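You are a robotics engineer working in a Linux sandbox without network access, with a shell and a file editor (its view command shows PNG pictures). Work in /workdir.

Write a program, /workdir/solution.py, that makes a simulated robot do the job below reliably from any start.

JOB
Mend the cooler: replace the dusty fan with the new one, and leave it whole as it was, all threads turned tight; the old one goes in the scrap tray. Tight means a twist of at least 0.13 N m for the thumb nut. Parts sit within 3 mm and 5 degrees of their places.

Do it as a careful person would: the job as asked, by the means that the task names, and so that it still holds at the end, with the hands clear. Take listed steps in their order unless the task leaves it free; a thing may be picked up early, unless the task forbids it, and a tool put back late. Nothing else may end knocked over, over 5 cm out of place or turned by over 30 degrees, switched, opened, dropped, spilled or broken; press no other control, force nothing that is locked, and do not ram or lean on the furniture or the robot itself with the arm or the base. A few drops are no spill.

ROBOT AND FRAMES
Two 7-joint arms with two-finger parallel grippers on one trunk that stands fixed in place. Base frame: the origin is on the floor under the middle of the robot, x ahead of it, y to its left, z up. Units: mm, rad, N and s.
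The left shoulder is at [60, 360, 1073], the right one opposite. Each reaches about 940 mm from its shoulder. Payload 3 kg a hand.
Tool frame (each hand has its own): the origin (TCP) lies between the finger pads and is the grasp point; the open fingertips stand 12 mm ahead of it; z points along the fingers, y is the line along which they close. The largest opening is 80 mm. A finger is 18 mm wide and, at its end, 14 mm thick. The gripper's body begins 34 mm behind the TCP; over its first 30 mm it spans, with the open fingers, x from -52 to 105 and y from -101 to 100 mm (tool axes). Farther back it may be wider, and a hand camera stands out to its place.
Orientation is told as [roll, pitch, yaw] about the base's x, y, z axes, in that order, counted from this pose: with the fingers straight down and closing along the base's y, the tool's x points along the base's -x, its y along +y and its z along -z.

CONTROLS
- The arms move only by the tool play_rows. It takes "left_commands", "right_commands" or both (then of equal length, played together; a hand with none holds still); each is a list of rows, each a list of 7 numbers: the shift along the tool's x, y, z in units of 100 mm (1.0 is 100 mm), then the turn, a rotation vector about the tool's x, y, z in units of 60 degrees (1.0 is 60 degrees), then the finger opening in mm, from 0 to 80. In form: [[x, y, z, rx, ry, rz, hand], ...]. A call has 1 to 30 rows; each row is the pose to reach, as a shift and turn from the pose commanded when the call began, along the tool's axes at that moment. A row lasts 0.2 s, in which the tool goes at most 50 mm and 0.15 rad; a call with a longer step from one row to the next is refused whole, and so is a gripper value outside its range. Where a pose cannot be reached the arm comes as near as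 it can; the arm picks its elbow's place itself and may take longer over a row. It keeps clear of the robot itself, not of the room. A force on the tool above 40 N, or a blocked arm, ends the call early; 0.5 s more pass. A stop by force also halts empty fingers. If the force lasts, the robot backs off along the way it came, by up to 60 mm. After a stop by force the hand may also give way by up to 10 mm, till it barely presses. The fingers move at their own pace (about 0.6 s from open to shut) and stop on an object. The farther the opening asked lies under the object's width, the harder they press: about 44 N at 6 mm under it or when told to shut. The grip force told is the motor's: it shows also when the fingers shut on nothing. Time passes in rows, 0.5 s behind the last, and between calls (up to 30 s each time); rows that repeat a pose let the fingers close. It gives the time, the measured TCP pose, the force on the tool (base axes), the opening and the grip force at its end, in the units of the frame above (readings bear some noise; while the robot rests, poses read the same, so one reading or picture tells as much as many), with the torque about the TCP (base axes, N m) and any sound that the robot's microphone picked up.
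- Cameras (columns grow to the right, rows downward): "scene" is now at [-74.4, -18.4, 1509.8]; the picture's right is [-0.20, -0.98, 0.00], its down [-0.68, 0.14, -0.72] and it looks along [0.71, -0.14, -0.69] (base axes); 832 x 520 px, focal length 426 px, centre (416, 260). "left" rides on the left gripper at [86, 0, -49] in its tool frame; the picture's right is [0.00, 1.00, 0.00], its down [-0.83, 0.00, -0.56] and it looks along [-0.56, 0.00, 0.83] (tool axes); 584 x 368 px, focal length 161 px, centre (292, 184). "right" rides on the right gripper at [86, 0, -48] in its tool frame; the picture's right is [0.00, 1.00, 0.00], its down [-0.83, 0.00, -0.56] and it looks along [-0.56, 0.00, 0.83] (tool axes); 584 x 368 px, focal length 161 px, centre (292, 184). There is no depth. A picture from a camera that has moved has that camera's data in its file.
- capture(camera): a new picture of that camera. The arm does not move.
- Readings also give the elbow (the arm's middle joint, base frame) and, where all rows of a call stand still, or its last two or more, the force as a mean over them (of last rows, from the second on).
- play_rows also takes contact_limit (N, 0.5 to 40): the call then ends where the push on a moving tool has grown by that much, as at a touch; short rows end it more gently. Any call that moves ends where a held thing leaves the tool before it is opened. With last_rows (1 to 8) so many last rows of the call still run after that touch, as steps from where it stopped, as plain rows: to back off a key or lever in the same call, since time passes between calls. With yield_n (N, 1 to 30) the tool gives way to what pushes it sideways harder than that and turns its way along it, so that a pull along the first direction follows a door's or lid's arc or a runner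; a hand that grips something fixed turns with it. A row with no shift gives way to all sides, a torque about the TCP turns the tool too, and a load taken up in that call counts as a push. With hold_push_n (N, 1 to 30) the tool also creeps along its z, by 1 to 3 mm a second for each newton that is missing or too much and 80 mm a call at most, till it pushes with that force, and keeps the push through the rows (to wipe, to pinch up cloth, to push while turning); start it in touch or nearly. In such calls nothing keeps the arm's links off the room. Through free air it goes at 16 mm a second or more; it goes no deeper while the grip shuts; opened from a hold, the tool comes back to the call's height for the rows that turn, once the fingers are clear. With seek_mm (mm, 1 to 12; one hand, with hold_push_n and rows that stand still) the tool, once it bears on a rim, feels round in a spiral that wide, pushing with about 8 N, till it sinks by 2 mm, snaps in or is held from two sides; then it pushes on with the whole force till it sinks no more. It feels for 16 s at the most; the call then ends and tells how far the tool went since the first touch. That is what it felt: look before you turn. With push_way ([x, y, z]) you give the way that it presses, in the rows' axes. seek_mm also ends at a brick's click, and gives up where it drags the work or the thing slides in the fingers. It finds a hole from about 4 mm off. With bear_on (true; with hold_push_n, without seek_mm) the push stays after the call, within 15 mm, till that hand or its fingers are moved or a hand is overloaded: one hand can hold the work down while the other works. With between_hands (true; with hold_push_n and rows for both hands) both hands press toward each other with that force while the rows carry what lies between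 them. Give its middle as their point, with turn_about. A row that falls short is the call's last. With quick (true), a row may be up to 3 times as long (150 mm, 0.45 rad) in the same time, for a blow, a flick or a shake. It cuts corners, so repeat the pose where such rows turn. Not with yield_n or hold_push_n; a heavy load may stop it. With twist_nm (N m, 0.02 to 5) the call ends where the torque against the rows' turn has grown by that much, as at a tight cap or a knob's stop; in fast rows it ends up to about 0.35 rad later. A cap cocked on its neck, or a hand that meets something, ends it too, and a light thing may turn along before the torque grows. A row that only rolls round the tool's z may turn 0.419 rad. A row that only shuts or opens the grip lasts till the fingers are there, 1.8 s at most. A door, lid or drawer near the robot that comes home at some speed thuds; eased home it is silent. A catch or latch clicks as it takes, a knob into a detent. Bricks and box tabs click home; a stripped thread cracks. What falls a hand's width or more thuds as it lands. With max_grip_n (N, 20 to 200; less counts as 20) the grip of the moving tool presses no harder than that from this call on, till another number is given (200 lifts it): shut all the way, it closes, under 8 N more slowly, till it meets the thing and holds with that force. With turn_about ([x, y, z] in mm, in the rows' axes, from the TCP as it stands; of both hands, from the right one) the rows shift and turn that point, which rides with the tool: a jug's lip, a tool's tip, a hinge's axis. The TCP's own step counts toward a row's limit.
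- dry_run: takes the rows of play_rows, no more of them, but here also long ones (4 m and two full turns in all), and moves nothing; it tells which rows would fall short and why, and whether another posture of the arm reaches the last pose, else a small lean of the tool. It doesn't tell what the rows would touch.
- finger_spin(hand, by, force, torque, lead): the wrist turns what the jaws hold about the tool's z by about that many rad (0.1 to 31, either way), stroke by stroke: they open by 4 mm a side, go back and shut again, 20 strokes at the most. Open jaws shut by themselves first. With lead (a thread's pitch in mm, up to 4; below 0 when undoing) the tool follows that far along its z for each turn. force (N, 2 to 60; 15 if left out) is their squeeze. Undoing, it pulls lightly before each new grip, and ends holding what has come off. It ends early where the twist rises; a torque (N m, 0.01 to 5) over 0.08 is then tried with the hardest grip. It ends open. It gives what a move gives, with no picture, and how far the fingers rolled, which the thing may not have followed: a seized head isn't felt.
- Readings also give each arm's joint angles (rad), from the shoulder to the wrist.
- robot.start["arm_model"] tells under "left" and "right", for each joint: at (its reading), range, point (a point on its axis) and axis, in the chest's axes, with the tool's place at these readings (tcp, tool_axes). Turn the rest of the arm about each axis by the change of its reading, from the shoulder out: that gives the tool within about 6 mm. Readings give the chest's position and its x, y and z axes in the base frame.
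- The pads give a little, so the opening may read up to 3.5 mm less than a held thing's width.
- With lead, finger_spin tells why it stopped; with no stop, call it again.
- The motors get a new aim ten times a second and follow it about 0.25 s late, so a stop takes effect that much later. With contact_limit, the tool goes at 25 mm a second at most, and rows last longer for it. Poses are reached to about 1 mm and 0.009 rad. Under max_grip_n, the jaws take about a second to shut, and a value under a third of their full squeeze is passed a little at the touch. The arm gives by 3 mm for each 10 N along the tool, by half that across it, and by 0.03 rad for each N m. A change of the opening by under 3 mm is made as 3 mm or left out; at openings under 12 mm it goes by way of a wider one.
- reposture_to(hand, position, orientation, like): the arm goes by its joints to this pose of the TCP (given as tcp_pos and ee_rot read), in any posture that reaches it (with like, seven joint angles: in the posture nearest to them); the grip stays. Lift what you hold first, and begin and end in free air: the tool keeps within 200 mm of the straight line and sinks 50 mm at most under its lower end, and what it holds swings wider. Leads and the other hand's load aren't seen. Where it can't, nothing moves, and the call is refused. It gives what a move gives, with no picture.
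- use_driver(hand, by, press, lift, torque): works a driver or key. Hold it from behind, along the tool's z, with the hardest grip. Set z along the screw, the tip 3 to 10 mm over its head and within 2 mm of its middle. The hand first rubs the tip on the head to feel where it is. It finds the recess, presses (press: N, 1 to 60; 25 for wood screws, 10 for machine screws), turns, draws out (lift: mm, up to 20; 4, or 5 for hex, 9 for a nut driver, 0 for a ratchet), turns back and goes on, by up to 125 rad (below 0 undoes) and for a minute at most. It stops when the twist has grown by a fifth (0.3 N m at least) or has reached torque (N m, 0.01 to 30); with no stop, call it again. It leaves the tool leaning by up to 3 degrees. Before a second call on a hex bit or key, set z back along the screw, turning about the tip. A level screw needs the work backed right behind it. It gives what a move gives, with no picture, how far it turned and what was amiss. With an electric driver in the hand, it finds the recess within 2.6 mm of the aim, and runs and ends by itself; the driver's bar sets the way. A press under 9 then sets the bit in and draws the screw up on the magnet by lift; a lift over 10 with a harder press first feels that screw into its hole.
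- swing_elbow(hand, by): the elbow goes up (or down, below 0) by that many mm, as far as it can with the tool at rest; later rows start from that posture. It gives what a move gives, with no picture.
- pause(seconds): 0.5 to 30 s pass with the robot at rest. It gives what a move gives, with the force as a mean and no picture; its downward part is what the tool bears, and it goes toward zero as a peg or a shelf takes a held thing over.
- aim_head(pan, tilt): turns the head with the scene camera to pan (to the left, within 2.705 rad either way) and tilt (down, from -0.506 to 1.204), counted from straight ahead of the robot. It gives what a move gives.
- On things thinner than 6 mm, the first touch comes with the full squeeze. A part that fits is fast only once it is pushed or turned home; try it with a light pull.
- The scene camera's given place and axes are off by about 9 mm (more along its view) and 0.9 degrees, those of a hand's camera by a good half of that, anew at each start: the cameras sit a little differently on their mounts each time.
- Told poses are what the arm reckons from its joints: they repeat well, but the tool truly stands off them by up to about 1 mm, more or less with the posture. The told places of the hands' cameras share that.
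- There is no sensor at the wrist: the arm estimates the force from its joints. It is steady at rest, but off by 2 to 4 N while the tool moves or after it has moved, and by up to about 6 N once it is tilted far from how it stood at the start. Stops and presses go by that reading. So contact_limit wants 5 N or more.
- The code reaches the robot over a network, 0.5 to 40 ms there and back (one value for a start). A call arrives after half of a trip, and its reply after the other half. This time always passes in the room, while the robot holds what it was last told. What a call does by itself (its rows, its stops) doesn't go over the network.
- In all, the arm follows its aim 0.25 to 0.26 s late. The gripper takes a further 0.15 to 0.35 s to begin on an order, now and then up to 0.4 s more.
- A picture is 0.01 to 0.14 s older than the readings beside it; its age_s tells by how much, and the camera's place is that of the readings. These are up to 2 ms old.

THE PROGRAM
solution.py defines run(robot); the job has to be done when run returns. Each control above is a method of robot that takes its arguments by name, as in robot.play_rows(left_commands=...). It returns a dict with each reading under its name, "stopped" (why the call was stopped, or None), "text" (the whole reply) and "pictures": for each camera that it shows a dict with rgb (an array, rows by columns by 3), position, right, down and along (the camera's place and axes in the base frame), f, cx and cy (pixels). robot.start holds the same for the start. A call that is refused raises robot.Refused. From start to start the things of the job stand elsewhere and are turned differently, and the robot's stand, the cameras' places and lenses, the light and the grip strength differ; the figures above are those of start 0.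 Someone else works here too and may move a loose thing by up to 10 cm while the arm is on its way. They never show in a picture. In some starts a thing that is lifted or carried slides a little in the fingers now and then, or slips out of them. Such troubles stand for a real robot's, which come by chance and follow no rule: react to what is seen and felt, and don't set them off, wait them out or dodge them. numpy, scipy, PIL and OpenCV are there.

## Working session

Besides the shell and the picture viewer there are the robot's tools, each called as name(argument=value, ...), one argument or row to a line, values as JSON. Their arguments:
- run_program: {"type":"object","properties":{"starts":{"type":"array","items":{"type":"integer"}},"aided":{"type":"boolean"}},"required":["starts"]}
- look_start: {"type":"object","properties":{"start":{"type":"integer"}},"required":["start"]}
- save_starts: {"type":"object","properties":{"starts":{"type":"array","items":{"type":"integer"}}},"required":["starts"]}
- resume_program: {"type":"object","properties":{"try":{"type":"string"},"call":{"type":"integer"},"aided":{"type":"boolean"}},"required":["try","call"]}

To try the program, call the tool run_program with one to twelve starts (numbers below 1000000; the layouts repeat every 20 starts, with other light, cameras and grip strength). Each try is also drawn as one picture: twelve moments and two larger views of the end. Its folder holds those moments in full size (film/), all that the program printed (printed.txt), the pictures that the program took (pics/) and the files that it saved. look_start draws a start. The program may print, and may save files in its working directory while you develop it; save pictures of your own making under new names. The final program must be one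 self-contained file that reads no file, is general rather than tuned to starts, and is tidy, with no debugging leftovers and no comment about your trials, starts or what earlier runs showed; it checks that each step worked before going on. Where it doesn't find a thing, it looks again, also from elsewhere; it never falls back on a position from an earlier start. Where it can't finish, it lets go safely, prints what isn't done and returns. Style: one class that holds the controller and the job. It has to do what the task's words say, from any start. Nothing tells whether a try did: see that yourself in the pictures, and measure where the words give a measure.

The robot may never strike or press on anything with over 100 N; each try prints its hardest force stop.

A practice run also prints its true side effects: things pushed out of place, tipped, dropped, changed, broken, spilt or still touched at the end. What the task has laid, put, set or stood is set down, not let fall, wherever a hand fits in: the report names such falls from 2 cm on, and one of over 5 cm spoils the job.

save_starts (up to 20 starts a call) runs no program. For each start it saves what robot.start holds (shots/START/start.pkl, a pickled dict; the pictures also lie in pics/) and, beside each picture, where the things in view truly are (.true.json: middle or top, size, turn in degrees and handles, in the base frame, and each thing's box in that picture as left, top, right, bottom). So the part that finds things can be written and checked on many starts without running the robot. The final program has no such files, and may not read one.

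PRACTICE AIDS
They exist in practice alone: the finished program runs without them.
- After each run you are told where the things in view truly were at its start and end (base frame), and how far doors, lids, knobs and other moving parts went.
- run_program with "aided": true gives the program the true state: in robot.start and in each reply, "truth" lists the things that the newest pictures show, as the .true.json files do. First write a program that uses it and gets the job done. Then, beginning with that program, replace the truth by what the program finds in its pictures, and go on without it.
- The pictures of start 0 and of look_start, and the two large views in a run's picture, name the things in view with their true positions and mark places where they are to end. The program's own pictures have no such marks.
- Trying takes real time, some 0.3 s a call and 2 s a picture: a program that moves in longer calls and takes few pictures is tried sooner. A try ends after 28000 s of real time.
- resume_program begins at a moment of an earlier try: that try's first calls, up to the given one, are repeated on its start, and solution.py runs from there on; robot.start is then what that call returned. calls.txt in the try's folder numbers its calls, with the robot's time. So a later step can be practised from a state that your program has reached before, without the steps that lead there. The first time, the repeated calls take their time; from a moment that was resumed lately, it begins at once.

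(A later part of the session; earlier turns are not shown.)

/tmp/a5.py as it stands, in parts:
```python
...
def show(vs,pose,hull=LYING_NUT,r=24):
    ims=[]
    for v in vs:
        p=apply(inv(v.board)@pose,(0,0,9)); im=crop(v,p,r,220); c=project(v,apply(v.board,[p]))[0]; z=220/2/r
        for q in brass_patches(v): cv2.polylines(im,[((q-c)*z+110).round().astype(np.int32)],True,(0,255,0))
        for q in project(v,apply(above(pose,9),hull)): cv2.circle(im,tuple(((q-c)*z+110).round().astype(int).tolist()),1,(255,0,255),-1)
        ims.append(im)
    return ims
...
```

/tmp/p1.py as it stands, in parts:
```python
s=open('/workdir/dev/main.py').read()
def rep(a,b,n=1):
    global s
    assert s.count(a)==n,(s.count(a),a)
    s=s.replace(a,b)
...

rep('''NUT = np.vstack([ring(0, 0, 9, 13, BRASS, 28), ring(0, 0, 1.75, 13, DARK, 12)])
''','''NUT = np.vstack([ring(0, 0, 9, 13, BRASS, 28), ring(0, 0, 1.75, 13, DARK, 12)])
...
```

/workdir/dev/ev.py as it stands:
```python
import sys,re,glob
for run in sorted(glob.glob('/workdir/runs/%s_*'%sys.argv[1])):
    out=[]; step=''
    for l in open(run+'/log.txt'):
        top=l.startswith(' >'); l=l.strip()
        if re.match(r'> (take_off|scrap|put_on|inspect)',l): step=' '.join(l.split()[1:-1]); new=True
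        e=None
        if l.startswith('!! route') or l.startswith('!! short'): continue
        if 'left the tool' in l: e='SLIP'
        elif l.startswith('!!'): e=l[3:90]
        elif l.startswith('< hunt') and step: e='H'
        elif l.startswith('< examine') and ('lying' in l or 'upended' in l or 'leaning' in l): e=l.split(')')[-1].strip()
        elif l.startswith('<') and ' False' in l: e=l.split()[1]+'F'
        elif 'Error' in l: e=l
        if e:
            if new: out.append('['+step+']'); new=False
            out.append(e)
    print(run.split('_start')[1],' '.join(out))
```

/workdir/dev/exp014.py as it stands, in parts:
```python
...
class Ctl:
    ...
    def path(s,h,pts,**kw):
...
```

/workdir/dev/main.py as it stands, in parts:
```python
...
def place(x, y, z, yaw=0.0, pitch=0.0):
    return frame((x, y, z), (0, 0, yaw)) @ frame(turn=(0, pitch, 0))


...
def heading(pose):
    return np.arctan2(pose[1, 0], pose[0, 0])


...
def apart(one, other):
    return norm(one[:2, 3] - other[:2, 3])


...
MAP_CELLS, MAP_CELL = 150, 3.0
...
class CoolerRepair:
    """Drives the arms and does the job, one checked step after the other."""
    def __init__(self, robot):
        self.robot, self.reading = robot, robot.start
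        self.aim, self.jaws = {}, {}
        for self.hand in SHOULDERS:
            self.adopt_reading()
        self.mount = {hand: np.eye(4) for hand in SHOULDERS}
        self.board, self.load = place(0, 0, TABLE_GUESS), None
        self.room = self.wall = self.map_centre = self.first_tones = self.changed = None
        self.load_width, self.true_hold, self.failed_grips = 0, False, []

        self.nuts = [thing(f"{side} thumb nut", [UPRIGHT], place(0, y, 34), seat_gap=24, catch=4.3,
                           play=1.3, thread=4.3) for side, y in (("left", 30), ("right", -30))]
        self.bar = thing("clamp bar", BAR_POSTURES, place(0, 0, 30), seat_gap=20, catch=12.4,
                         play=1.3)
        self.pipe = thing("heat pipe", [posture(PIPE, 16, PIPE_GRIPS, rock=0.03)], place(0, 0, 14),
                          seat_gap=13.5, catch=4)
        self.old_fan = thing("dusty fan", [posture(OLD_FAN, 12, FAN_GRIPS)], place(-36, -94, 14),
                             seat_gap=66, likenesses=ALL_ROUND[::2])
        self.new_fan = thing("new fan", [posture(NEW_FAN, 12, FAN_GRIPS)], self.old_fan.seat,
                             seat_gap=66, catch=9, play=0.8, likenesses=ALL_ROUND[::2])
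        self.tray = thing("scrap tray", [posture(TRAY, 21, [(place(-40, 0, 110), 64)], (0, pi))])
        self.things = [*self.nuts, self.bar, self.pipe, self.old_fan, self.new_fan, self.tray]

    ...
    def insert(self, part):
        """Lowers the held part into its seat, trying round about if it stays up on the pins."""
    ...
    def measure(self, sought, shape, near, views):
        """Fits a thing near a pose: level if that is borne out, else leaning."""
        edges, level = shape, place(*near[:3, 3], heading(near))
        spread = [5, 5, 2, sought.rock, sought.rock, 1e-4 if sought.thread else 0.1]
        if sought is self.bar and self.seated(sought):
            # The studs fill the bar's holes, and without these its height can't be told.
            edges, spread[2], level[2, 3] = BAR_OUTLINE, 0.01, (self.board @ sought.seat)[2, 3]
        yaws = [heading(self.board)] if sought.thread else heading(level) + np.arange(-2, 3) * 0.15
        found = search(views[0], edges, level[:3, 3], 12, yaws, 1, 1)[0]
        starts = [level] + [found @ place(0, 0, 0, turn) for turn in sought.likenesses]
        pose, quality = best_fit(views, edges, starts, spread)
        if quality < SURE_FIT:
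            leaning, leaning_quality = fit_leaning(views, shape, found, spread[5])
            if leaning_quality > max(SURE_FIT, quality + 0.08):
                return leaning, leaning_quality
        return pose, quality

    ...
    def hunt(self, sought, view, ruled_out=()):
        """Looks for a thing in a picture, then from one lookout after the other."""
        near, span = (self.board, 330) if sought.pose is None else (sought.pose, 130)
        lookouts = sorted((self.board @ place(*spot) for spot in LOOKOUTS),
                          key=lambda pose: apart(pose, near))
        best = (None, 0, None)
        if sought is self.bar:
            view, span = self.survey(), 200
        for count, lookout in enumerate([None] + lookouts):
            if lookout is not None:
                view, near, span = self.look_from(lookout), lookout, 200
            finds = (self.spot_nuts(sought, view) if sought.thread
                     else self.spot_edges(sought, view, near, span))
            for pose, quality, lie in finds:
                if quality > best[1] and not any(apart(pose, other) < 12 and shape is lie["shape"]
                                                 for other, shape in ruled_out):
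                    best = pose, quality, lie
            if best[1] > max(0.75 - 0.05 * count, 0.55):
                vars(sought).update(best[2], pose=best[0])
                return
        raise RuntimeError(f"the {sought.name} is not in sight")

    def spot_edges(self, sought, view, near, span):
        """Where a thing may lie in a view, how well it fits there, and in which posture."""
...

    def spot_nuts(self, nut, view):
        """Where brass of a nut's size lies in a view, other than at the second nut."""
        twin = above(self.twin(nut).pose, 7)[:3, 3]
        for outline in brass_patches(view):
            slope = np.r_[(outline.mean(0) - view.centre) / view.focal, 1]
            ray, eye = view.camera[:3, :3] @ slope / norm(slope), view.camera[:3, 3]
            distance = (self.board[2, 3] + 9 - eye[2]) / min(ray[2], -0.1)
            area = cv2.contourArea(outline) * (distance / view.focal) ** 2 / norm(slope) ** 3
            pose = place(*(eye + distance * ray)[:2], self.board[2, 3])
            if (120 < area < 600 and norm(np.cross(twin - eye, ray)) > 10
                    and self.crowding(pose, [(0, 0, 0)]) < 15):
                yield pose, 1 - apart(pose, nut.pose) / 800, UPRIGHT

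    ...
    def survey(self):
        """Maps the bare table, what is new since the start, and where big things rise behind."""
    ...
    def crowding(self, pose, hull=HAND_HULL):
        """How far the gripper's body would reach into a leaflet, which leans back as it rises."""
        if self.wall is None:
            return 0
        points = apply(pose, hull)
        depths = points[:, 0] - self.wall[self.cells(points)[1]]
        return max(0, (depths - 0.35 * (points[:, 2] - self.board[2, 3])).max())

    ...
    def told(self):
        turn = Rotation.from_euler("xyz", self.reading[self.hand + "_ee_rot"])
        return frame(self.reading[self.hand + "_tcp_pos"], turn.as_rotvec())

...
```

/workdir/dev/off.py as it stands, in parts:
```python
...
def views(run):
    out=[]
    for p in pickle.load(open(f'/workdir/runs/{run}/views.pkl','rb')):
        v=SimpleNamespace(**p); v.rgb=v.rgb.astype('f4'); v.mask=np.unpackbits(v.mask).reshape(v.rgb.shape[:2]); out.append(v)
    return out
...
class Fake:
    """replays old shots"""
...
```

View /workdir/v/a.png

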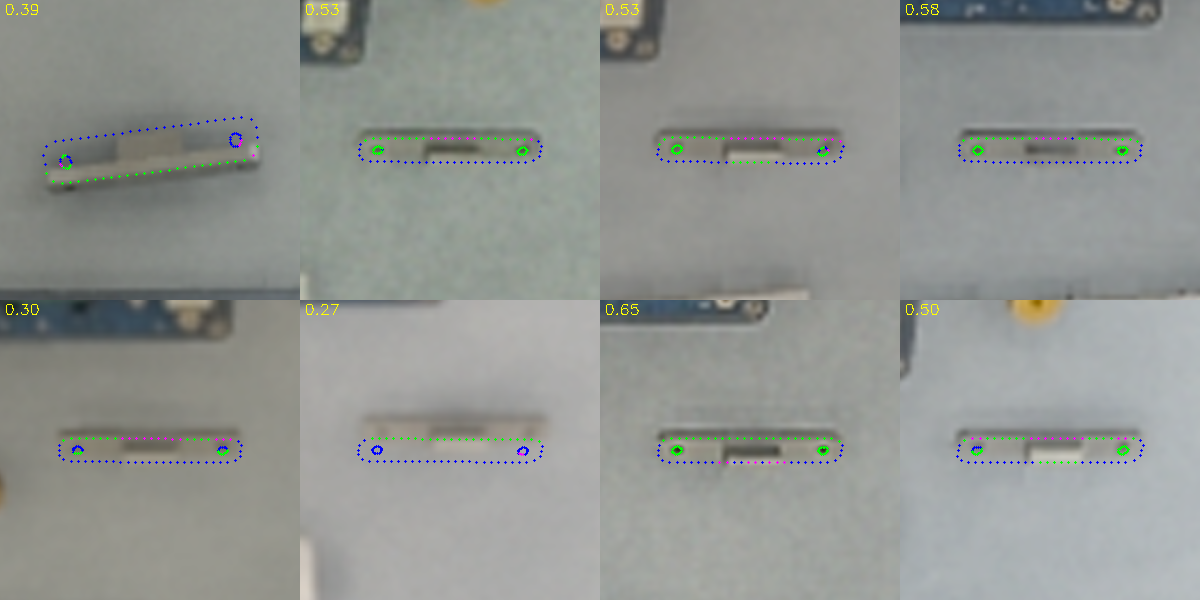

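```bash
cd /workdir; for r in 017 018 019 020 021 022 023 024 025 026 027 028 030 032; do python dev/ev.py $r 2>/dev/null | grep -E "\] .*H" | sed "s/^/$r /" | cut -c1-200; done | grep -v "leaning\|upended" | head -40
```

```text
017 1 [put_on new fan] pickF H [scrap dusty fan] call 422 stopped in row 5 (right hand): the arm was blocked; the commanded pose is now 
017 3 [put_on new fan] H [put_on clamp bar] SLIP insertF H reach_forF pickF call 275 stopped in row 7 (right hand): the arm was blocked (forearm on something outsi reach_forF pickF reach_forF pickF ca
017 6 [put_on new fan] pickF pickF H [scrap dusty fan] call 437 stopped in row 8 (right hand): the arm was blocked; the commanded pose is now 
020 14 [take_off left thumb nut] DROP ('left thumb nut', np.False_) (-0.1 70.0 51.0 | 0.0 0.0 0.0) set_downF H H H H H call 155 stopped in row 3 (right hand): the force on the tool passed its limit at
020 15 [take_off left thumb nut] DROP ('left thumb nut', np.False_) (0.1 56.6 51.0 | -0.0 0.0 -0.0) set_downF H H H H H H H H H H
020 19 [take_off left thumb nut] DROP ('left thumb nut', np.False_) (0.0 83.1 30.0 | 0.0 0.0 -0.2) set_downF [take_off right thumb nut] DROP ('right thumb nut', np.False_) (19.2 7.9 51.0 | 0.0 0.0 0.0
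020 7 [take_off left thumb nut] DROP ('left thumb nut', np.False_) (-0.1 83.4 30.0 | -0.0 0.0 -0.1) set_downF [take_off right thumb nut] DROP ('right thumb nut', np.False_) (36.3 13.7 51.0 | 0.0 0.0 -
021 22 [put_on heat pipe] H H
021 25 [put_on right thumb nut] H H
021 27 [take_off clamp bar] check_holdF pickF [put_on heat pipe] H SLIP insertF [put_on right thumb nut] insertF set_downF SLIP set_downF [put_on left thumb nut] SLIP insertF H
021 31 [take_off right thumb nut] SLIP set_downF H [take_off heat pipe] SLIP set_downF
021 32 [put_on right thumb nut] pickF H
021 34 [take_off clamp bar] SLIP set_downF H
021 35 [scrap dusty fan] H
021 39 [scrap dusty fan] H [put_on new fan] H
023 15 [take_off left thumb nut] DROP 0 (-56.5 124.4 33.8 | -0.0 51.6 68.2) STANDS after 0 DROP 1 (7.2 96.5 43.8 | 0.0 60.3 40.8) STANDS after 0 DROP 2 (-29.9 2.1 55.7 | -0.0 56.8 155.3) H H H H H FAI
025 15 [take_off left thumb nut] DROP 0 (-41.2 116.1 40.4 | -0.0 48.6 76.0) H 0.89 lying STANDS after 1 H DROP 1 (-16.8 10.5 62.9 | 0.0 47.1 119.4) H reach_forF pickF reach_forF pickF reach_forF pickF
025 9 [take_off left thumb nut] H H DROP 0 (-34.1 88.0 43.3 | -0.0 47.4 152.7) H H FAIL the left thumb nut is not in sight
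028 0 [put_on heat pipe] call 287 stopped in row 1 (right hand): the force on the tool passed its limit at 40 N  [put_on right thumb nut] H
028 16 [put_on heat pipe] H H
028 17 [take_off heat pipe] SLIP set_downF H
028 19 [put_on new fan] pickF H
028 2 [take_off clamp bar] check_holdF pickF [put_on right thumb nut] H H
028 39 [take_off heat pipe] SLIP set_downF [put_on new fan] pickF pickF pickF pickF pickF pickF pickF pickF H SLIP insertF H H
028 6 [put_on new fan] H [put_on right thumb nut] H
030 0 [put_on heat pipe] H
030 19 [put_on new fan] pickF H
032 104 [scrap dusty fan] H
032 109 [take_off clamp bar] check_holdF pickF [scrap dusty fan] SLIP set_downF H
032 113 [put_on new fan] H
032 115 [put_on new fan] H
```

```bash
cd /workdir; cat > /tmp/p37.py <<'EOF'
exec(open('/tmp/p1.py').read().split("rep('''NUT =")[0])
rep('''        best = (None, 0, None)
        if sought is self.bar:
            view, span = self.survey(), 200
''','''        best, finds = (None, 0, None), []
        if sought is self.bar:
            view, span = self.survey(), 200
            finds += self.spot_streaks(sought)
''')
rep('''            finds = (self.spot_nuts(sought, view) if sought.thread
                     else self.spot_edges(sought, view, near, span))
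            for pose, quality, lie in finds:
                if quality > best[1] and not any(apart(pose, other) < 12 and shape is lie["shape"]
                                                 for other, shape in ruled_out):
                    best = pose, quality, lie
            if best[1] > max(0.75 - 0.05 * count, 0.55):
                vars(sought).update(best[2], pose=best[0])
                return
''','''            finds += (self.spot_nuts(sought, view) if sought.thread
                      else self.spot_edges(sought, view, near, span))
            for pose, quality, lie in sorted(finds, key=lambda find: -find[1]):
                if quality > max(0.75 - 0.05 * count, 0.55) and not any(
                        apart(pose, other) < 12 and shape is lie["shape"]
                        for other, shape in ruled_out):
                    vars(sought).update(lie, pose=pose)
                    return
''')
rep("        best, finds = (None, 0, None), []\n","        finds = []\n")
rep('''    def spot_nuts(''','''    def spot_streaks(self, bar):
        """Where something new has the bar's size: on the grey table its edges hardly show."""
        for outline in cv2.findContours(self.changed, cv2.RETR_LIST, cv2.CHAIN_APPROX_NONE)[0]:
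            middle, sides, degrees = cv2.minAreaRect(outline)
            x, y = self.map_centre + (np.array(middle[::-1]) - MAP_CELLS) * MAP_CELL
            pose = place(x, y, self.board[2, 3], pi / 2 * (sides[1] > sides[0]) - np.radians(degrees))
            if (70 < max(sides) * MAP_CELL < 115 and min(sides) * MAP_CELL < 48
                    and self.crowding(pose, [(0, 0, 0)]) < 15):
                yield from ((pose, 0.74 - apart(pose, bar.pose) / 4000, lie) for lie in bar.postures)

    def spot_nuts(''')
rep('''        yaws = [heading(self.board)] if sought.thread else heading(level) + np.arange(-2, 3) * 0.15
''','''        yaws = [heading(self.board)] if sought.thread else np.add.outer(
            sought.likenesses, heading(level) + np.arange(-2, 3) * 0.15).ravel()
''')
rep('''seat_gap=20, catch=12.4,
                         play=1.3)''','''seat_gap=20, catch=12.4,
                         play=1.3, likenesses=(0, pi))''')
open('/workdir/dev/main.py','w').write(s)
EOF
python /tmp/p37.py
cat > /tmp/a14.py <<'EOF'
import sys,time; sys.path.insert(0,'/workdir/dev')
from off import *
for run,n in [('029_start1',33),('029_start10',33),('029_start11',40),('029_start14',33),('029_start7',50),('033_start7',-1),('033_start11',-1)]+[('032_start%d'%k,-5) for k in (102,103,104,105,106,108,109,112,113,115,116,119)]:
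    V=views(run); S=[k for k,v in enumerate(V) if abs(v.told[2,3]-v.board[2,3]-260)<3 and abs(v.told[0,3]-v.board[0,3]+60)<3 and k>8]
    c=CoolerRepair(Fake()); v=V[n if n>0 else S[n]]; c.board=v.board
    for w in (V[S[0]],v): c.look_from=lambda *a:w; c.survey()
    t=[t for t in v.truth if 'bar' in t['name']][0]; ce=np.array(t['centre']); c.bar.pose=place(*ce)
    print(run,t['yaw']+90,[(np.round(p[:2,3]-ce[:2]).tolist(),round(np.degrees(heading(p))%180)) for p,q,l in c.spot_streaks(c.bar) if not l['tumbled']])
EOF
python /tmp/a14.py
```

```text
029_start1 -9.0 [([-145.0, -407.0], 45)]
029_start10 82.0 [([-186.0, -328.0], 0)]
029_start11 5.0 [([2.0, -3.0], 0), ([-7.0, 450.0], 133)]
029_start14 -9.0 []
029_start7 2.0 [([-175.0, -403.0], 45)]
033_start7 0.0 [([3.0, -2.0], 0), ([-284.0, 308.0], 135), ([-298.0, -532.0], 43)]
033_start11 0.0 [([2.0, 0.0], 0), ([-64.0, 45.0], 0)]
032_start102 0.0 [([1.0, 1.0], 0)]
032_start103 0.0 [([2.0, 3.0], 0), ([-75.0, 455.0], 0)]
032_start104 0.0 [([1.0, 1.0], 0)]
032_start105 0.0 [([-0.0, -1.0], 0), ([-299.0, -449.0], 45)]
032_start106 0.0 [([3.0, 1.0], 0)]
032_start108 0.0 [([-1.0, 0.0], 0), ([-50.0, 357.0], 137)]
032_start109 0.0 [([-133.0, -559.0], 43)]
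032_start112 0.0 [([-4.0, 2.0], 0)]
032_start113 0.0 [([-3.0, -1.0], 0), ([-273.0, 336.0], 135)]
032_start115 0.0 [([-169.0, -65.0], 0)]
032_start116 0.0 [([2.0, 2.0], 0), ([-74.0, -179.0], 0), ([-79.0, 55.0], 0), ([-78.0, 298.0], 166)]
032_start119 0.0 [([-0.0, -0.0], 0)]
```

```bash
cd /workdir; wc -l dev/main.py dev/main_032.py; cat dev/mk.sh; ls dev; ls runs | tail -20
```

```text
  1184 dev/main.py
  1142 dev/main_032.py
  2326 total
#!/bin/bash
cd /workdir; (cat dev/main.py; echo "INJECT = ${1:-0}"; cat dev/hook.py; [ -n "$2" ] && cat dev/$2.py) > solution.py; python -c "import ast;ast.parse(open('/workdir/solution.py').read())"
ba.py
ba0.py
base.py
cal.pkl
cal0.py
ev.py
exp014.py
hook.py
ld.py
lg.sh
ln.py
ln.sh
m0.npy
m1.npy
main.py
main_015.py
main_021.py
main_028.py
main_029.py
main_032.py
mk.sh
mont.py
off.py
solution_021.py
test_bar.py
test_drop.py
test_nut.py
vis.py
031_start11
031_start14
031_start19
031_start7
032_start102
032_start103
032_start104
032_start105
032_start106
032_start108
032_start109
032_start112
032_start113
032_start115
032_start116
032_start119
033_start1
033_start10
033_start11
033_start7
```

```bash
cd /workdir; sed -n 1,420p dev/main.py
```

```text
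"""Mends a laptop cooler: takes it apart, swaps the dusty fan for the new one and rebuilds it.

Poses are 4 x 4 matrices in the base frame (mm, rad). A hand's pose has its origin at the TCP, z up
along the fingers, y along their closing line and the camera on its -x side. The board's pose has
its origin on the table, midway between the two studs. Things are found by fitting their known
edges to the pictures of the hand's camera.
"""
from contextlib import suppress
from itertools import product
from types import SimpleNamespace

import cv2
import numpy as np
from numpy import pi
from numpy.linalg import inv, norm
from scipy.spatial.transform import Rotation


# ---------------------------------------------------------------------------------------- poses

def frame(shift=(0, 0, 0), turn=(0, 0, 0)):
    pose = np.eye(4)
    pose[:3, :3], pose[:3, 3] = Rotation.from_rotvec(turn).as_matrix(), shift
    return pose


def place(x, y, z, yaw=0.0, pitch=0.0):
    return frame((x, y, z), (0, 0, yaw)) @ frame(turn=(0, pitch, 0))


def above(pose, height):
    return frame((0, 0, height)) @ pose


def apply(pose, points):
    return np.asarray(points, float) @ pose[:3, :3].T + pose[:3, 3]


def heading(pose):
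    return np.arctan2(pose[1, 0], pose[0, 0])


def unrolled(pose):
    return place(*pose[:3, 3], heading(pose), -np.arcsin(pose[2, 0]))


def between(start, end):
    """The shift and the turn that lead from one pose to another, in the first one's axes."""
    step = inv(start) @ end
    return step[:3, 3], Rotation.from_matrix(step[:3, :3]).as_rotvec()


def apart(one, other):
    return norm(one[:2, 3] - other[:2, 3])


# --------------------------------------------------------------------------------------- shapes
# A shape has one row for each edge point: x, y, z, the outward normal, the height of the wall
# under the edge, and a tint: weights on the log of r, g and b that score higher inside than out.

BRIGHT, DARK, BLACK = (0.33, 0.33, 0.33), (-0.33, -0.33, -0.33), (0.5, 0, -1.1)
BRASS, COPPER, STEEL = (0.5, 0.8, -0.7), (0.9, 0, -0.9), (0, 0.3, 1.2)
BLUE, RED = (-1, 0, 1), (1, -0.5, -0.5)


def line(corners, z, tint, wall=0, gap=2):
    """Edge points along a line that runs anticlockwise round a face."""
    corners, rows = np.array(corners, float), []
    for start, end in zip(corners, corners[1:]):
        length = norm(end - start)
        way, count = (end - start) / length, max(1, round(length / gap))
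        rows += [[*(start + way * length * (k + 0.5) / count), z, way[1], -way[0], wall, *tint]
                 for k in range(count)]
    return np.array(rows)


def box(x0, x1, y0, y1, z, tint, wall=0, gap=2):
    return line([(x0, y0), (x1, y0), (x1, y1), (x0, y1), (x0, y0)], z, tint, wall, gap)


def ring(x, y, radius, z, tint, count, wall=0, arc=(0, 2 * pi)):
    angles = arc[0] + (np.arange(count) + 0.5) / count * (arc[1] - arc[0])
    return np.array([[x + radius * c, y + radius * s, z, c, s, wall, *tint]
                     for c, s in zip(np.cos(angles), np.sin(angles))])


def moved(shape, shift):
    return shape + np.r_[shift, np.zeros(6)]


def fan_case(tint, wall):
    return np.vstack([line([(-2, -27), (29, -27), (29, 27), (-2, 27)], 12, tint, wall, 3),
                      ring(-2, 0, 27, 12, tint, 24, wall, (pi / 2, 3 * pi / 2))])


NUT = np.vstack([ring(0, 0, 9, 13, BRASS, 28), ring(0, 0, 1.75, 13, DARK, 12)])
UPENDED_NUT = np.vstack([moved(NUT[:28], (0, 0, -2.5)), NUT[28:]])
LYING_NUT = np.vstack([line(edge, z, BRASS, gap=1) for edge, z in (  # from above, collar at +x
    ([(4.2, 8.6), (-4, 8.6)], 9), ([(-4, -8.6), (4.2, -8.6)], 9), ([(-5, 7), (-5, -7)], 17),
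    ([(5.2, -8), (5.2, -5)], 15), ([(5.2, 5), (5.2, 8)], 15), ([(6.2, -4.6), (8.3, -4.6)], 9),
    ([(8.3, 4.6), (6.2, 4.6)], 9), ([(8.3, -3.5), (8.3, 3.5)], 12.5))])
BAR_OUTLINE = line([(6.1, -34), (6.1, 34), (4, 37.5), (-4, 37.5), (-6.1, 34), (-6.1, -34),
                    (-4, -37.5), (4, -37.5), (6.1, -34)], 4, STEEL, gap=3)
BAR = np.vstack([BAR_OUTLINE, ring(0, 30, 1.9, 4, DARK, 16), ring(0, -30, 1.9, 4, DARK, 16)])
PIPE = np.vstack([
    line([(6.6, -65.2), (9.4, -59.6), (26.2, -50.9), (29.7, -46.6), (31.5, -41), (31.5, -10),
          (30.5, -4.6), (27.8, 0.3), (20, 4.8)], 16, COPPER, 3),
    line([(19.2, -4.9), (22.3, -11), (22.3, -38), (19.5, -44), (2.8, -51.7), (-3, -63.8)],
         16, COPPER, 3),
    line([(15.2, 15.2), (-15.2, 15.2), (-15.2, -15.2), (15.2, -15.2)], 12, COPPER, 9.5),
    line([(-6, -66.7), (-13.4, -66.7), (-13.4, -121.3), (-6, -121.3)], 13, COPPER, 1)])
TIPPED_BAR = np.vstack([
    line([(-5.7, -13), (-5.7, -37), (-1.9, -37), (-1.9, 37), (-5.7, 37), (-5.7, 13)],
         12.2, STEEL, gap=4),
    line([(-7, 12), (-13.3, 12), (-13.3, -12), (-7, -12)], 6, STEEL, gap=1.5)])
HUB = ring(0, 0, 7.9, 11, BRIGHT, 28)
NEW_FAN = np.vstack([fan_case(BLACK, 12), HUB])
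OLD_FAN = np.vstack([fan_case(BRIGHT, 0), ring(0, 0, 18.2, 11.8, DARK, 36),
                     ring(0, 0, 9.3, 11, BRIGHT, 20)])
TRAY = line([(54, -52), (54, 52), (47, 59), (-47, 59), (-54, 52), (-54, -52), (-47, -59), (47, -59),
             (54, -52)], 21, RED, wall=19, gap=4)

SCREW_PADS = [(-80, 52), (-80, -38), (-80, -124), (22, -42), (24, 52)]
BOARD_MARKS = np.vstack([ring(x, y, 3.75, 13.8, BRIGHT, 14) for x, y in SCREW_PADS]
                        + [moved(NUT, (0, y, 34)) for y in (30, -30)]
                        + [moved(OLD_FAN[-56:], (-36, -94, 14))])
BOARD = np.vstack([box(-86, 30, -131, 57, 14, BLUE, gap=6), moved(PIPE[::2], (0, 0, 14)),
                   BOARD_MARKS[70:]])


# -------------------------------------------------------------------------------------- pictures

def project(view, points):
    local = apply(inv(view.camera), points)
    return local[..., :2] / np.maximum(local[..., 2:], 1) * view.focal + view.centre


def sample(image, pixels, mode=cv2.INTER_LINEAR):
    grid = np.asarray(pixels, np.float32).reshape(len(pixels), -1, 2)
    return cv2.remap(image, grid, None, mode).reshape(pixels.shape[:-1] + image.shape[2:])


def tone(rgb):
    return np.log(np.maximum(rgb, 0) + 12)


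def lattice(centre, z, cells, cell):
    """Points on a level plane round a centre: rows along x, columns along y."""
    steps = np.arange(-cells, cells + 1) * cell
    return np.stack(np.broadcast_arrays(centre[0] + steps[:, None], centre[1] + steps, z), -1)


def plan_view(view, *plane):
    """The picture and its mask, redrawn on a lattice."""
    pixels = project(view, lattice(*plane))
    return sample(view.rgb, pixels), sample(view.mask, pixels, cv2.INTER_NEAREST)


def search(view, shape, centre, span, yaws, cell, count, possible=lambda points: 1):
    """The likeliest level poses of a shape within span of a centre, by edge correlation."""
    rim, cells = int(norm(shape[:, :2], axis=1).max() / cell) + 3, int(span / cell)
    size, layers = cv2.getOptimalDFTSize(2 * (cells + rim) + 1), []
    for key in np.unique(shape[:, [2, 6, 7, 8]], axis=0):
        image, mask = plan_view(view, centre, centre[2] + key[0], cells + rim, cell)
        slope = -np.dstack(np.gradient(cv2.GaussianBlur(tone(image) @ key[1:], (0, 0), 1)))
        slope *= (cv2.erode(mask, np.ones((7, 7))) / (norm(slope, axis=2) + 0.04))[..., None]
        layers.append((shape[(shape[:, [2, 6, 7, 8]] == key).all(1)],
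                       np.fft.rfft2(slope, (size, size), (0, 1))))
    scores = []
    for yaw in yaws:
        turn, total = place(0, 0, 0, yaw)[:2, :2].T, 0
        for edges, spectrum in layers:
            stencil = np.zeros((size, size, 2))
            np.add.at(stencil, tuple(np.round(edges[:, :2] @ turn / cell).astype(int).T),
                      edges[:, 3:5] @ turn)
            total = total + (spectrum * np.fft.rfft2(stencil, axes=(0, 1)).conj()).sum(2)
        scores.append(np.fft.irfft2(total, (size, size))[rim:rim + 2 * cells + 1,
                                                         rim:rim + 2 * cells + 1])
    points = lattice(centre, centre[2], cells, cell)
    best, which, poses = np.max(scores, 0) * possible(points), np.argmax(scores, 0), []
    for _ in range(count):
        i, j = np.unravel_index(best.argmax(), best.shape)
        poses.append(place(*points[i, j], yaws[which[i, j]]))
        best[max(0, i - 6):i + 7, max(0, j - 6):j + 7] = -np.inf
    return poses


def trace(view, shape, pose, reach):
    """Looks up to reach pixels across each of a shape's edge points for the edge in the picture."""
    points, normals = shape[:, :3].copy(), np.c_[shape[:, 3:5], np.zeros(len(shape))]
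    facing = ((apply(inv(pose), view.camera[:3, 3]) - points) * normals).sum(1) > 0
    points[:, 2] -= shape[:, 5] * facing
    pixels = project(view, apply(pose, points))
    along = project(view, apply(pose, points + 0.1 * np.cross((0, 0, 1), normals))) - pixels
    along /= norm(along, axis=1)[:, None] + 1e-12
    across = along[:, ::-1] * (1, -1)
    outward = project(view, apply(pose, points + 0.1 * normals)) - pixels
    across *= np.sign((outward * across).sum(1))[:, None]

    offsets = np.arange(-reach - 1.5, reach + 1.6, 0.25)
    strip = pixels[:, None] + across[:, None] * offsets[:, None]
    seen = sample(view.mask, strip, cv2.INTER_NEAREST).all(1)
    colours = sum(sample(view.rgb, strip + side * along[:, None], cv2.INTER_CUBIC)
                  for side in (-0.7, 0.7)) / 2
    tints = (tone(colours) * shape[:, None, 6:]).sum(2)
    drops, offsets, each = tints[:, :-8] - tints[:, 8:], offsets[4:-4], np.arange(len(shape))
    peak = (drops * (1 - 0.4 * (offsets / reach) ** 2))[:, 2:-2].argmax(1) + 2
    contrast = drops[each, peak]

    # Blur mixes colours linearly, so the edge's exact place is taken from the plain colours.
    steps = colours[:, :-8] - colours[:, 8:]
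    steps = (steps * steps[each, peak][:, None]).sum(2)
    for _ in range(3):
        peak = np.clip(peak + steps[each[:, None], peak[:, None] + (-1, 0, 1)].argmax(1) - 1,
                       1, len(offsets) - 2)
    before, top, after = (steps[each, peak + k] for k in (-1, 0, 1))
    bend = np.minimum(before - 2 * top + after, -1e-9)
    offset = offsets[peak] + 0.25 * np.clip(0.5 * (before - after) / bend, -1, 1)

    weights = (seen & (contrast > 0.12)) * np.minimum(1, contrast / 0.4)
    return SimpleNamespace(
        points=points, pixels=pixels + across * offset[:, None], across=across * weights[:, None],
        quality=((weights > 0) & (abs(offset) < 0.8)).sum() / max(seen.sum(), len(shape) / 2))


def misfit(view, edges, pose):
    return ((project(view, apply(pose, edges.points)) - edges.pixels) * edges.across).sum(1)


def solve(residuals, spread, outlier):
    """Robust least squares, for unknowns that are expected to lie within their spread of zero."""
    spread, x, unit = np.array(spread, float), np.zeros(len(spread)), np.eye(len(spread))
    for _ in range(5):
        errors = residuals(x * spread)
        slopes = np.array([(residuals((x + 1e-3 * e) * spread) - errors) / 1e-3 for e in unit])
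        weighted = slopes * 4 / (1 + (errors / outlier) ** 2)
        x -= np.linalg.solve(weighted @ slopes.T + unit, weighted @ errors + x)
    return x * spread


def fit(views, shape, pose, spread):
    """Refines a pose; gives it with the share of edge points that the poorest view bears out."""
    for reach in (4, 3, 2, 1.5):
        traces = [trace(view, shape, pose, reach) for view in views]

        def residuals(x):
            trial = pose @ frame(x[:3], x[3:])
            return np.concatenate([misfit(*pair, trial) for pair in zip(views, traces)])

        step = solve(residuals, spread, reach / 4)
        pose = pose @ frame(step[:3], step[3:])
    return pose, min(trace(view, shape, pose, 2).quality for view in views)


def best_fit(views, shape, poses, spread):
    return max((fit(views, shape, pose, spread) for pose in poses),
               key=lambda result: result[1], default=(None, 0))


def fit_leaning(views, shape, pose, spin):
    """Fits a thing that may lean and lie higher or lower than a pose that the first view gave."""
    ray = views[0].camera[:3, 3] - pose[:3, 3]
    leans = (0, -0.12, 0.12, -0.27, 0.27)
    trials = [frame(ray / ray[2] * rise) @ pose @ frame(turn=(roll, pitch, 0))
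              for rise, roll, pitch in product(range(-18, 19, 3), leans, leans)]
    trials.sort(key=lambda trial: -sum(trace(view, shape[::2], trial, 2).quality for view in views))
    return best_fit(views, shape, trials[:6], (5, 5, 5, 0.1, 0.1, spin))


def brass_patches(view):
    """The outlines of all that has the colour of a nut."""
    tones = tone(cv2.resize(view.rgb, None, fx=3, fy=3)) - np.median(tone(view.rgb), (0, 1))
    red, green, blue = cv2.split(cv2.GaussianBlur(tones, (0, 0), 1.5))
    brass = cv2.morphologyEx(np.uint8(green - blue - abs(red - green) > 0.2), cv2.MORPH_OPEN,
                             np.ones((9, 9)))
    outlines, _ = cv2.findContours(brass, cv2.RETR_EXTERNAL, cv2.CHAIN_APPROX_NONE)
    return [np.float32(outline[:, 0] - 1) / 3 for outline in outlines]


def brass_middle(views, point):
    """The point in space that the brass patches nearest to a given point agree on."""
    pixels = []
    for view in views:
        pixel = project(view, point)
        middles = [(outline.min(0) + outline.max(0)) / 2 for outline in brass_patches(view)]
        pixels.append(min(middles, key=lambda middle: norm(middle - pixel), default=pixel))
    return point + solve(lambda x: np.concatenate(
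        [project(view, point + x) - pixel for view, pixel in zip(views, pixels)]), (20, 20, 20), 20)


# ---------------------------------------------------------------------------------- the cooler

def posture(shape, top, grips, turns=(0,), rock=0.002, tumbled=False):
    """A way to lie: its shape, its height, its grips as (hand's pose, width), the turns that leave
    it the same and how far it may lean. Grips as wide as the first are the main ones."""
    return dict(shape=shape, top=top, grips=grips, turns=turns, rock=rock, tumbled=tumbled)


def thing(name, postures, seat=None, **traits):
    """A thing of the job, in the first of its postures, which is the one it has at its seat."""
    defaults = dict(
        seat_gap=80,  # the jaws' opening where it sits on the board
        catch=0,      # how high it stays when it misses its pins or studs
        play=1,       # how far off it may be lowered onto them
        thread=0,     # how high it stands at the start of its thread
        likenesses=(0,),  # the turns in which it looks much the same from afar
        pose=None, held=None)
    return SimpleNamespace(name=name, postures=postures, seat=seat, **postures[0],
                           **{**defaults, **traits})


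def pinches(x, y, z, width, yaw=0.0):
    """A grip, from either side."""
    return [(place(x, y, z, yaw + side), width) for side in (0, pi)]


def is_level(part):
    return not part.tumbled and part.pose[2, 2] > np.cos(0.06)


def footprint(part, pose):
    return apply(pose, part.shape[:, :3] * (1, 1, 0))


def fingertips(opening):
    return np.array([(x, side * (opening / 2 + y), -FINGERTIP)
                     for x, y, side in product((-9, -3, 3, 9), (0, 5, 10, 15), (-1, 1))])


# A tumbled part is taken by its main grip and set down with the hand as in TIPPING: it then topples
# from its head onto its side, or from its side onto its foot. Its other grips only move it.
TIPPING = place(5.7, 0, 16, 0, pi / 4)
ALL_ROUND = np.arange(8) * pi / 4
UPRIGHT = posture(NUT, 13, [(place(0, 0, 14.3, pi / 2), 18)], ALL_ROUND)
UPENDED = posture(NUT, 13, [(place(-3.4, 0, 16.2, 0, -0.44), 18), (place(0, 0, 14.3), 17.9)],
                  ALL_ROUND, tumbled=True)
LYING, LEANING = (posture(NUT, 18, [(place(0, 0, 17), 18), *pinches(*ends, pi / 2)], tumbled=True)
                  for ends in ((1.6, 0, 19.5, 13), (0, 0, 16, 19.3)))
BAR_POSTURES = [
    posture(BAR, 13, [(place(0, 0, 17.5, pi / 2), 6), (place(0, 0, 17.5), 24)], (0, pi)),
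    posture(TIPPED_BAR, 13, [(place(-2, 0, 16.2, 0, -0.44), 75)]
            + pinches(-5.7, 0, 13.5, 14, pi / 2) + pinches(-2, 27, 13.5, 5, pi / 2)
            + pinches(-2, -27, 13.5, 5, pi / 2), rock=0.1, tumbled=True)]
PIPE_GRIPS = ([(place(26.8, -26, 21, pi / 2), 9)] + pinches(0, 0, 14.5, 30.4)
              + pinches(-1.4, -78, 14.5, 24, pi / 2) + pinches(-1.4, -110, 14.5, 24, pi / 2))
FAN_GRIPS = pinches(8, 0, 15, 54) + pinches(0, 0, 15, 58, pi / 2)

# What stands fixed on the table, as low corner, high corner and height in the board's frame: the
# base plate, the circuit board, its memory slot, its ports, the fan's pins and the studs.
FIXTURES = [((-96, -154), (40, 69), 5), ((-86, -131), (30, 57), 15), ((-74, -31), (-46, 47), 20),
            ((-41, 41), (17, 60), 22), ((-64, -120), (-55, -68), 27), ((-3, -33), (3, 33), 43)]
TRAY_FLOOR = 4

TABLE_GUESS = 740
SHOULDERS = {"left": (60, 360), "right": (60, -360)}
MIRROR = {"left": -1, "right": 1}
WRIST_MIDDLE, WRIST_RANGE = 0.8, 2.4
RESTS = {"left": (400, 400, 1080), "right": (500, -290, 1050)}
REACH = (270, 795)
FINGERTIP = 12
DOWN = np.diag([-1.0, 1, -1, 1])  # from a hand's pose to the robot's tool frame, and back
HAND_HULL = np.array([(x, y, 46) for x in (-105, 52) for y in (-25, 25)]
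                     + [(x, y, 34) for x in (-28, 28) for y in range(-100, 101, 50)])

OVERVIEWS = [(480, -150), (560, -40), (420, -280), (420, 20)]
CALIBRATION_VIEWS = [(-15, 50, 100), (-15, -140, 100), (-70, -90, 80), (-10, -10, 95, pi / 2),
                     (-110, 10, 95, pi / 2, 0.3), (-70, -42, 90, pi, 0.45), (-70, -20, 80, pi),
                     (-20, -70, 90, pi / 2)]
LOOKOUTS = [(-40, -40, 170), (-20, 140, 170), (-20, -200, 170), (-130, -120, 170), (-130, 100, 170),
            (20, 260, 170), (-60, 0, 120, pi / 2), (-60, -60, 120, pi)]
SIDESTEPS = sorted(product(range(-300, 301, 10), repeat=2), key=norm)
MAP_CELLS, MAP_CELL = 150, 3.0

STROKE, PITCH, TIGHT = 1.2, 0.7, (0.18, 0.15)
PECKS = [(0, 0)] + [(r * np.cos(a), r * np.sin(a)) for r in (1, 2)
                    for a in np.arange(6 * r) * pi / 3 / r]
GOOD_FIT, SURE_FIT, TRIES = 0.5, 0.63, 10


def overreach(pose, hand):
    reach = norm(pose[:2, 3] - SHOULDERS[hand])
    return max(REACH[0] - reach, reach - REACH[1])


class CoolerRepair:
    """Drives the arms and does the job, one checked step after the other."""

    def __init__(self, robot):
        self.robot, self.reading = robot, robot.start
        self.aim, self.jaws = {}, {}
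        for self.hand in SHOULDERS:
            self.adopt_reading()
        self.mount = {hand: np.eye(4) for hand in SHOULDERS}
        self.board, self.load = place(0, 0, TABLE_GUESS), None
        self.room = self.wall = self.map_centre = self.first_tones = self.changed = None
        self.load_width, self.true_hold, self.failed_grips = 0, False, []

        self.nuts = [thing(f"{side} thumb nut", [UPRIGHT], place(0, y, 34), seat_gap=24, catch=4.3,
                           play=1.3, thread=4.3) for side, y in (("left", 30), ("right", -30))]
        self.bar = thing("clamp bar", BAR_POSTURES, place(0, 0, 30), seat_gap=20, catch=12.4,
                         play=1.3, likenesses=(0, pi))
        self.pipe = thing("heat pipe", [posture(PIPE, 16, PIPE_GRIPS, rock=0.03)], place(0, 0, 14),
                          seat_gap=13.5, catch=4)
        self.old_fan = thing("dusty fan", [posture(OLD_FAN, 12, FAN_GRIPS)], place(-36, -94, 14),
                             seat_gap=66, likenesses=ALL_ROUND[::2])
        self.new_fan = thing("new fan", [posture(NEW_FAN, 12, FAN_GRIPS)], self.old_fan.seat,
                             seat_gap=66, catch=9, play=0.8, likenesses=ALL_ROUND[::2])
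        self.tray = thing("scrap tray", [posture(TRAY, 21, [(place(-40, 0, 110), 64)], (0, pi))])
        self.things = [*self.nuts, self.bar, self.pipe, self.old_fan, self.new_fan, self.tray]

    # ------------------------------------------------------------------------------------ the job

    def run(self):
        steps = [("find the cooler, the new fan and the tray", self.get_bearings)]
        steps += [(f"take off the {part.name}", self.take_off, part)
                  for part in (*self.nuts, self.bar, self.pipe)]
        steps += [("put the dusty fan in the scrap tray", self.scrap, self.old_fan)]
        steps += [(f"fit the {part.name}", self.put_on, part)
                  for part in (self.new_fan, self.pipe, self.bar)]
        steps += [(f"tighten the {nut.name}", self.screw_on, nut) for nut in self.nuts[::-1]]
```

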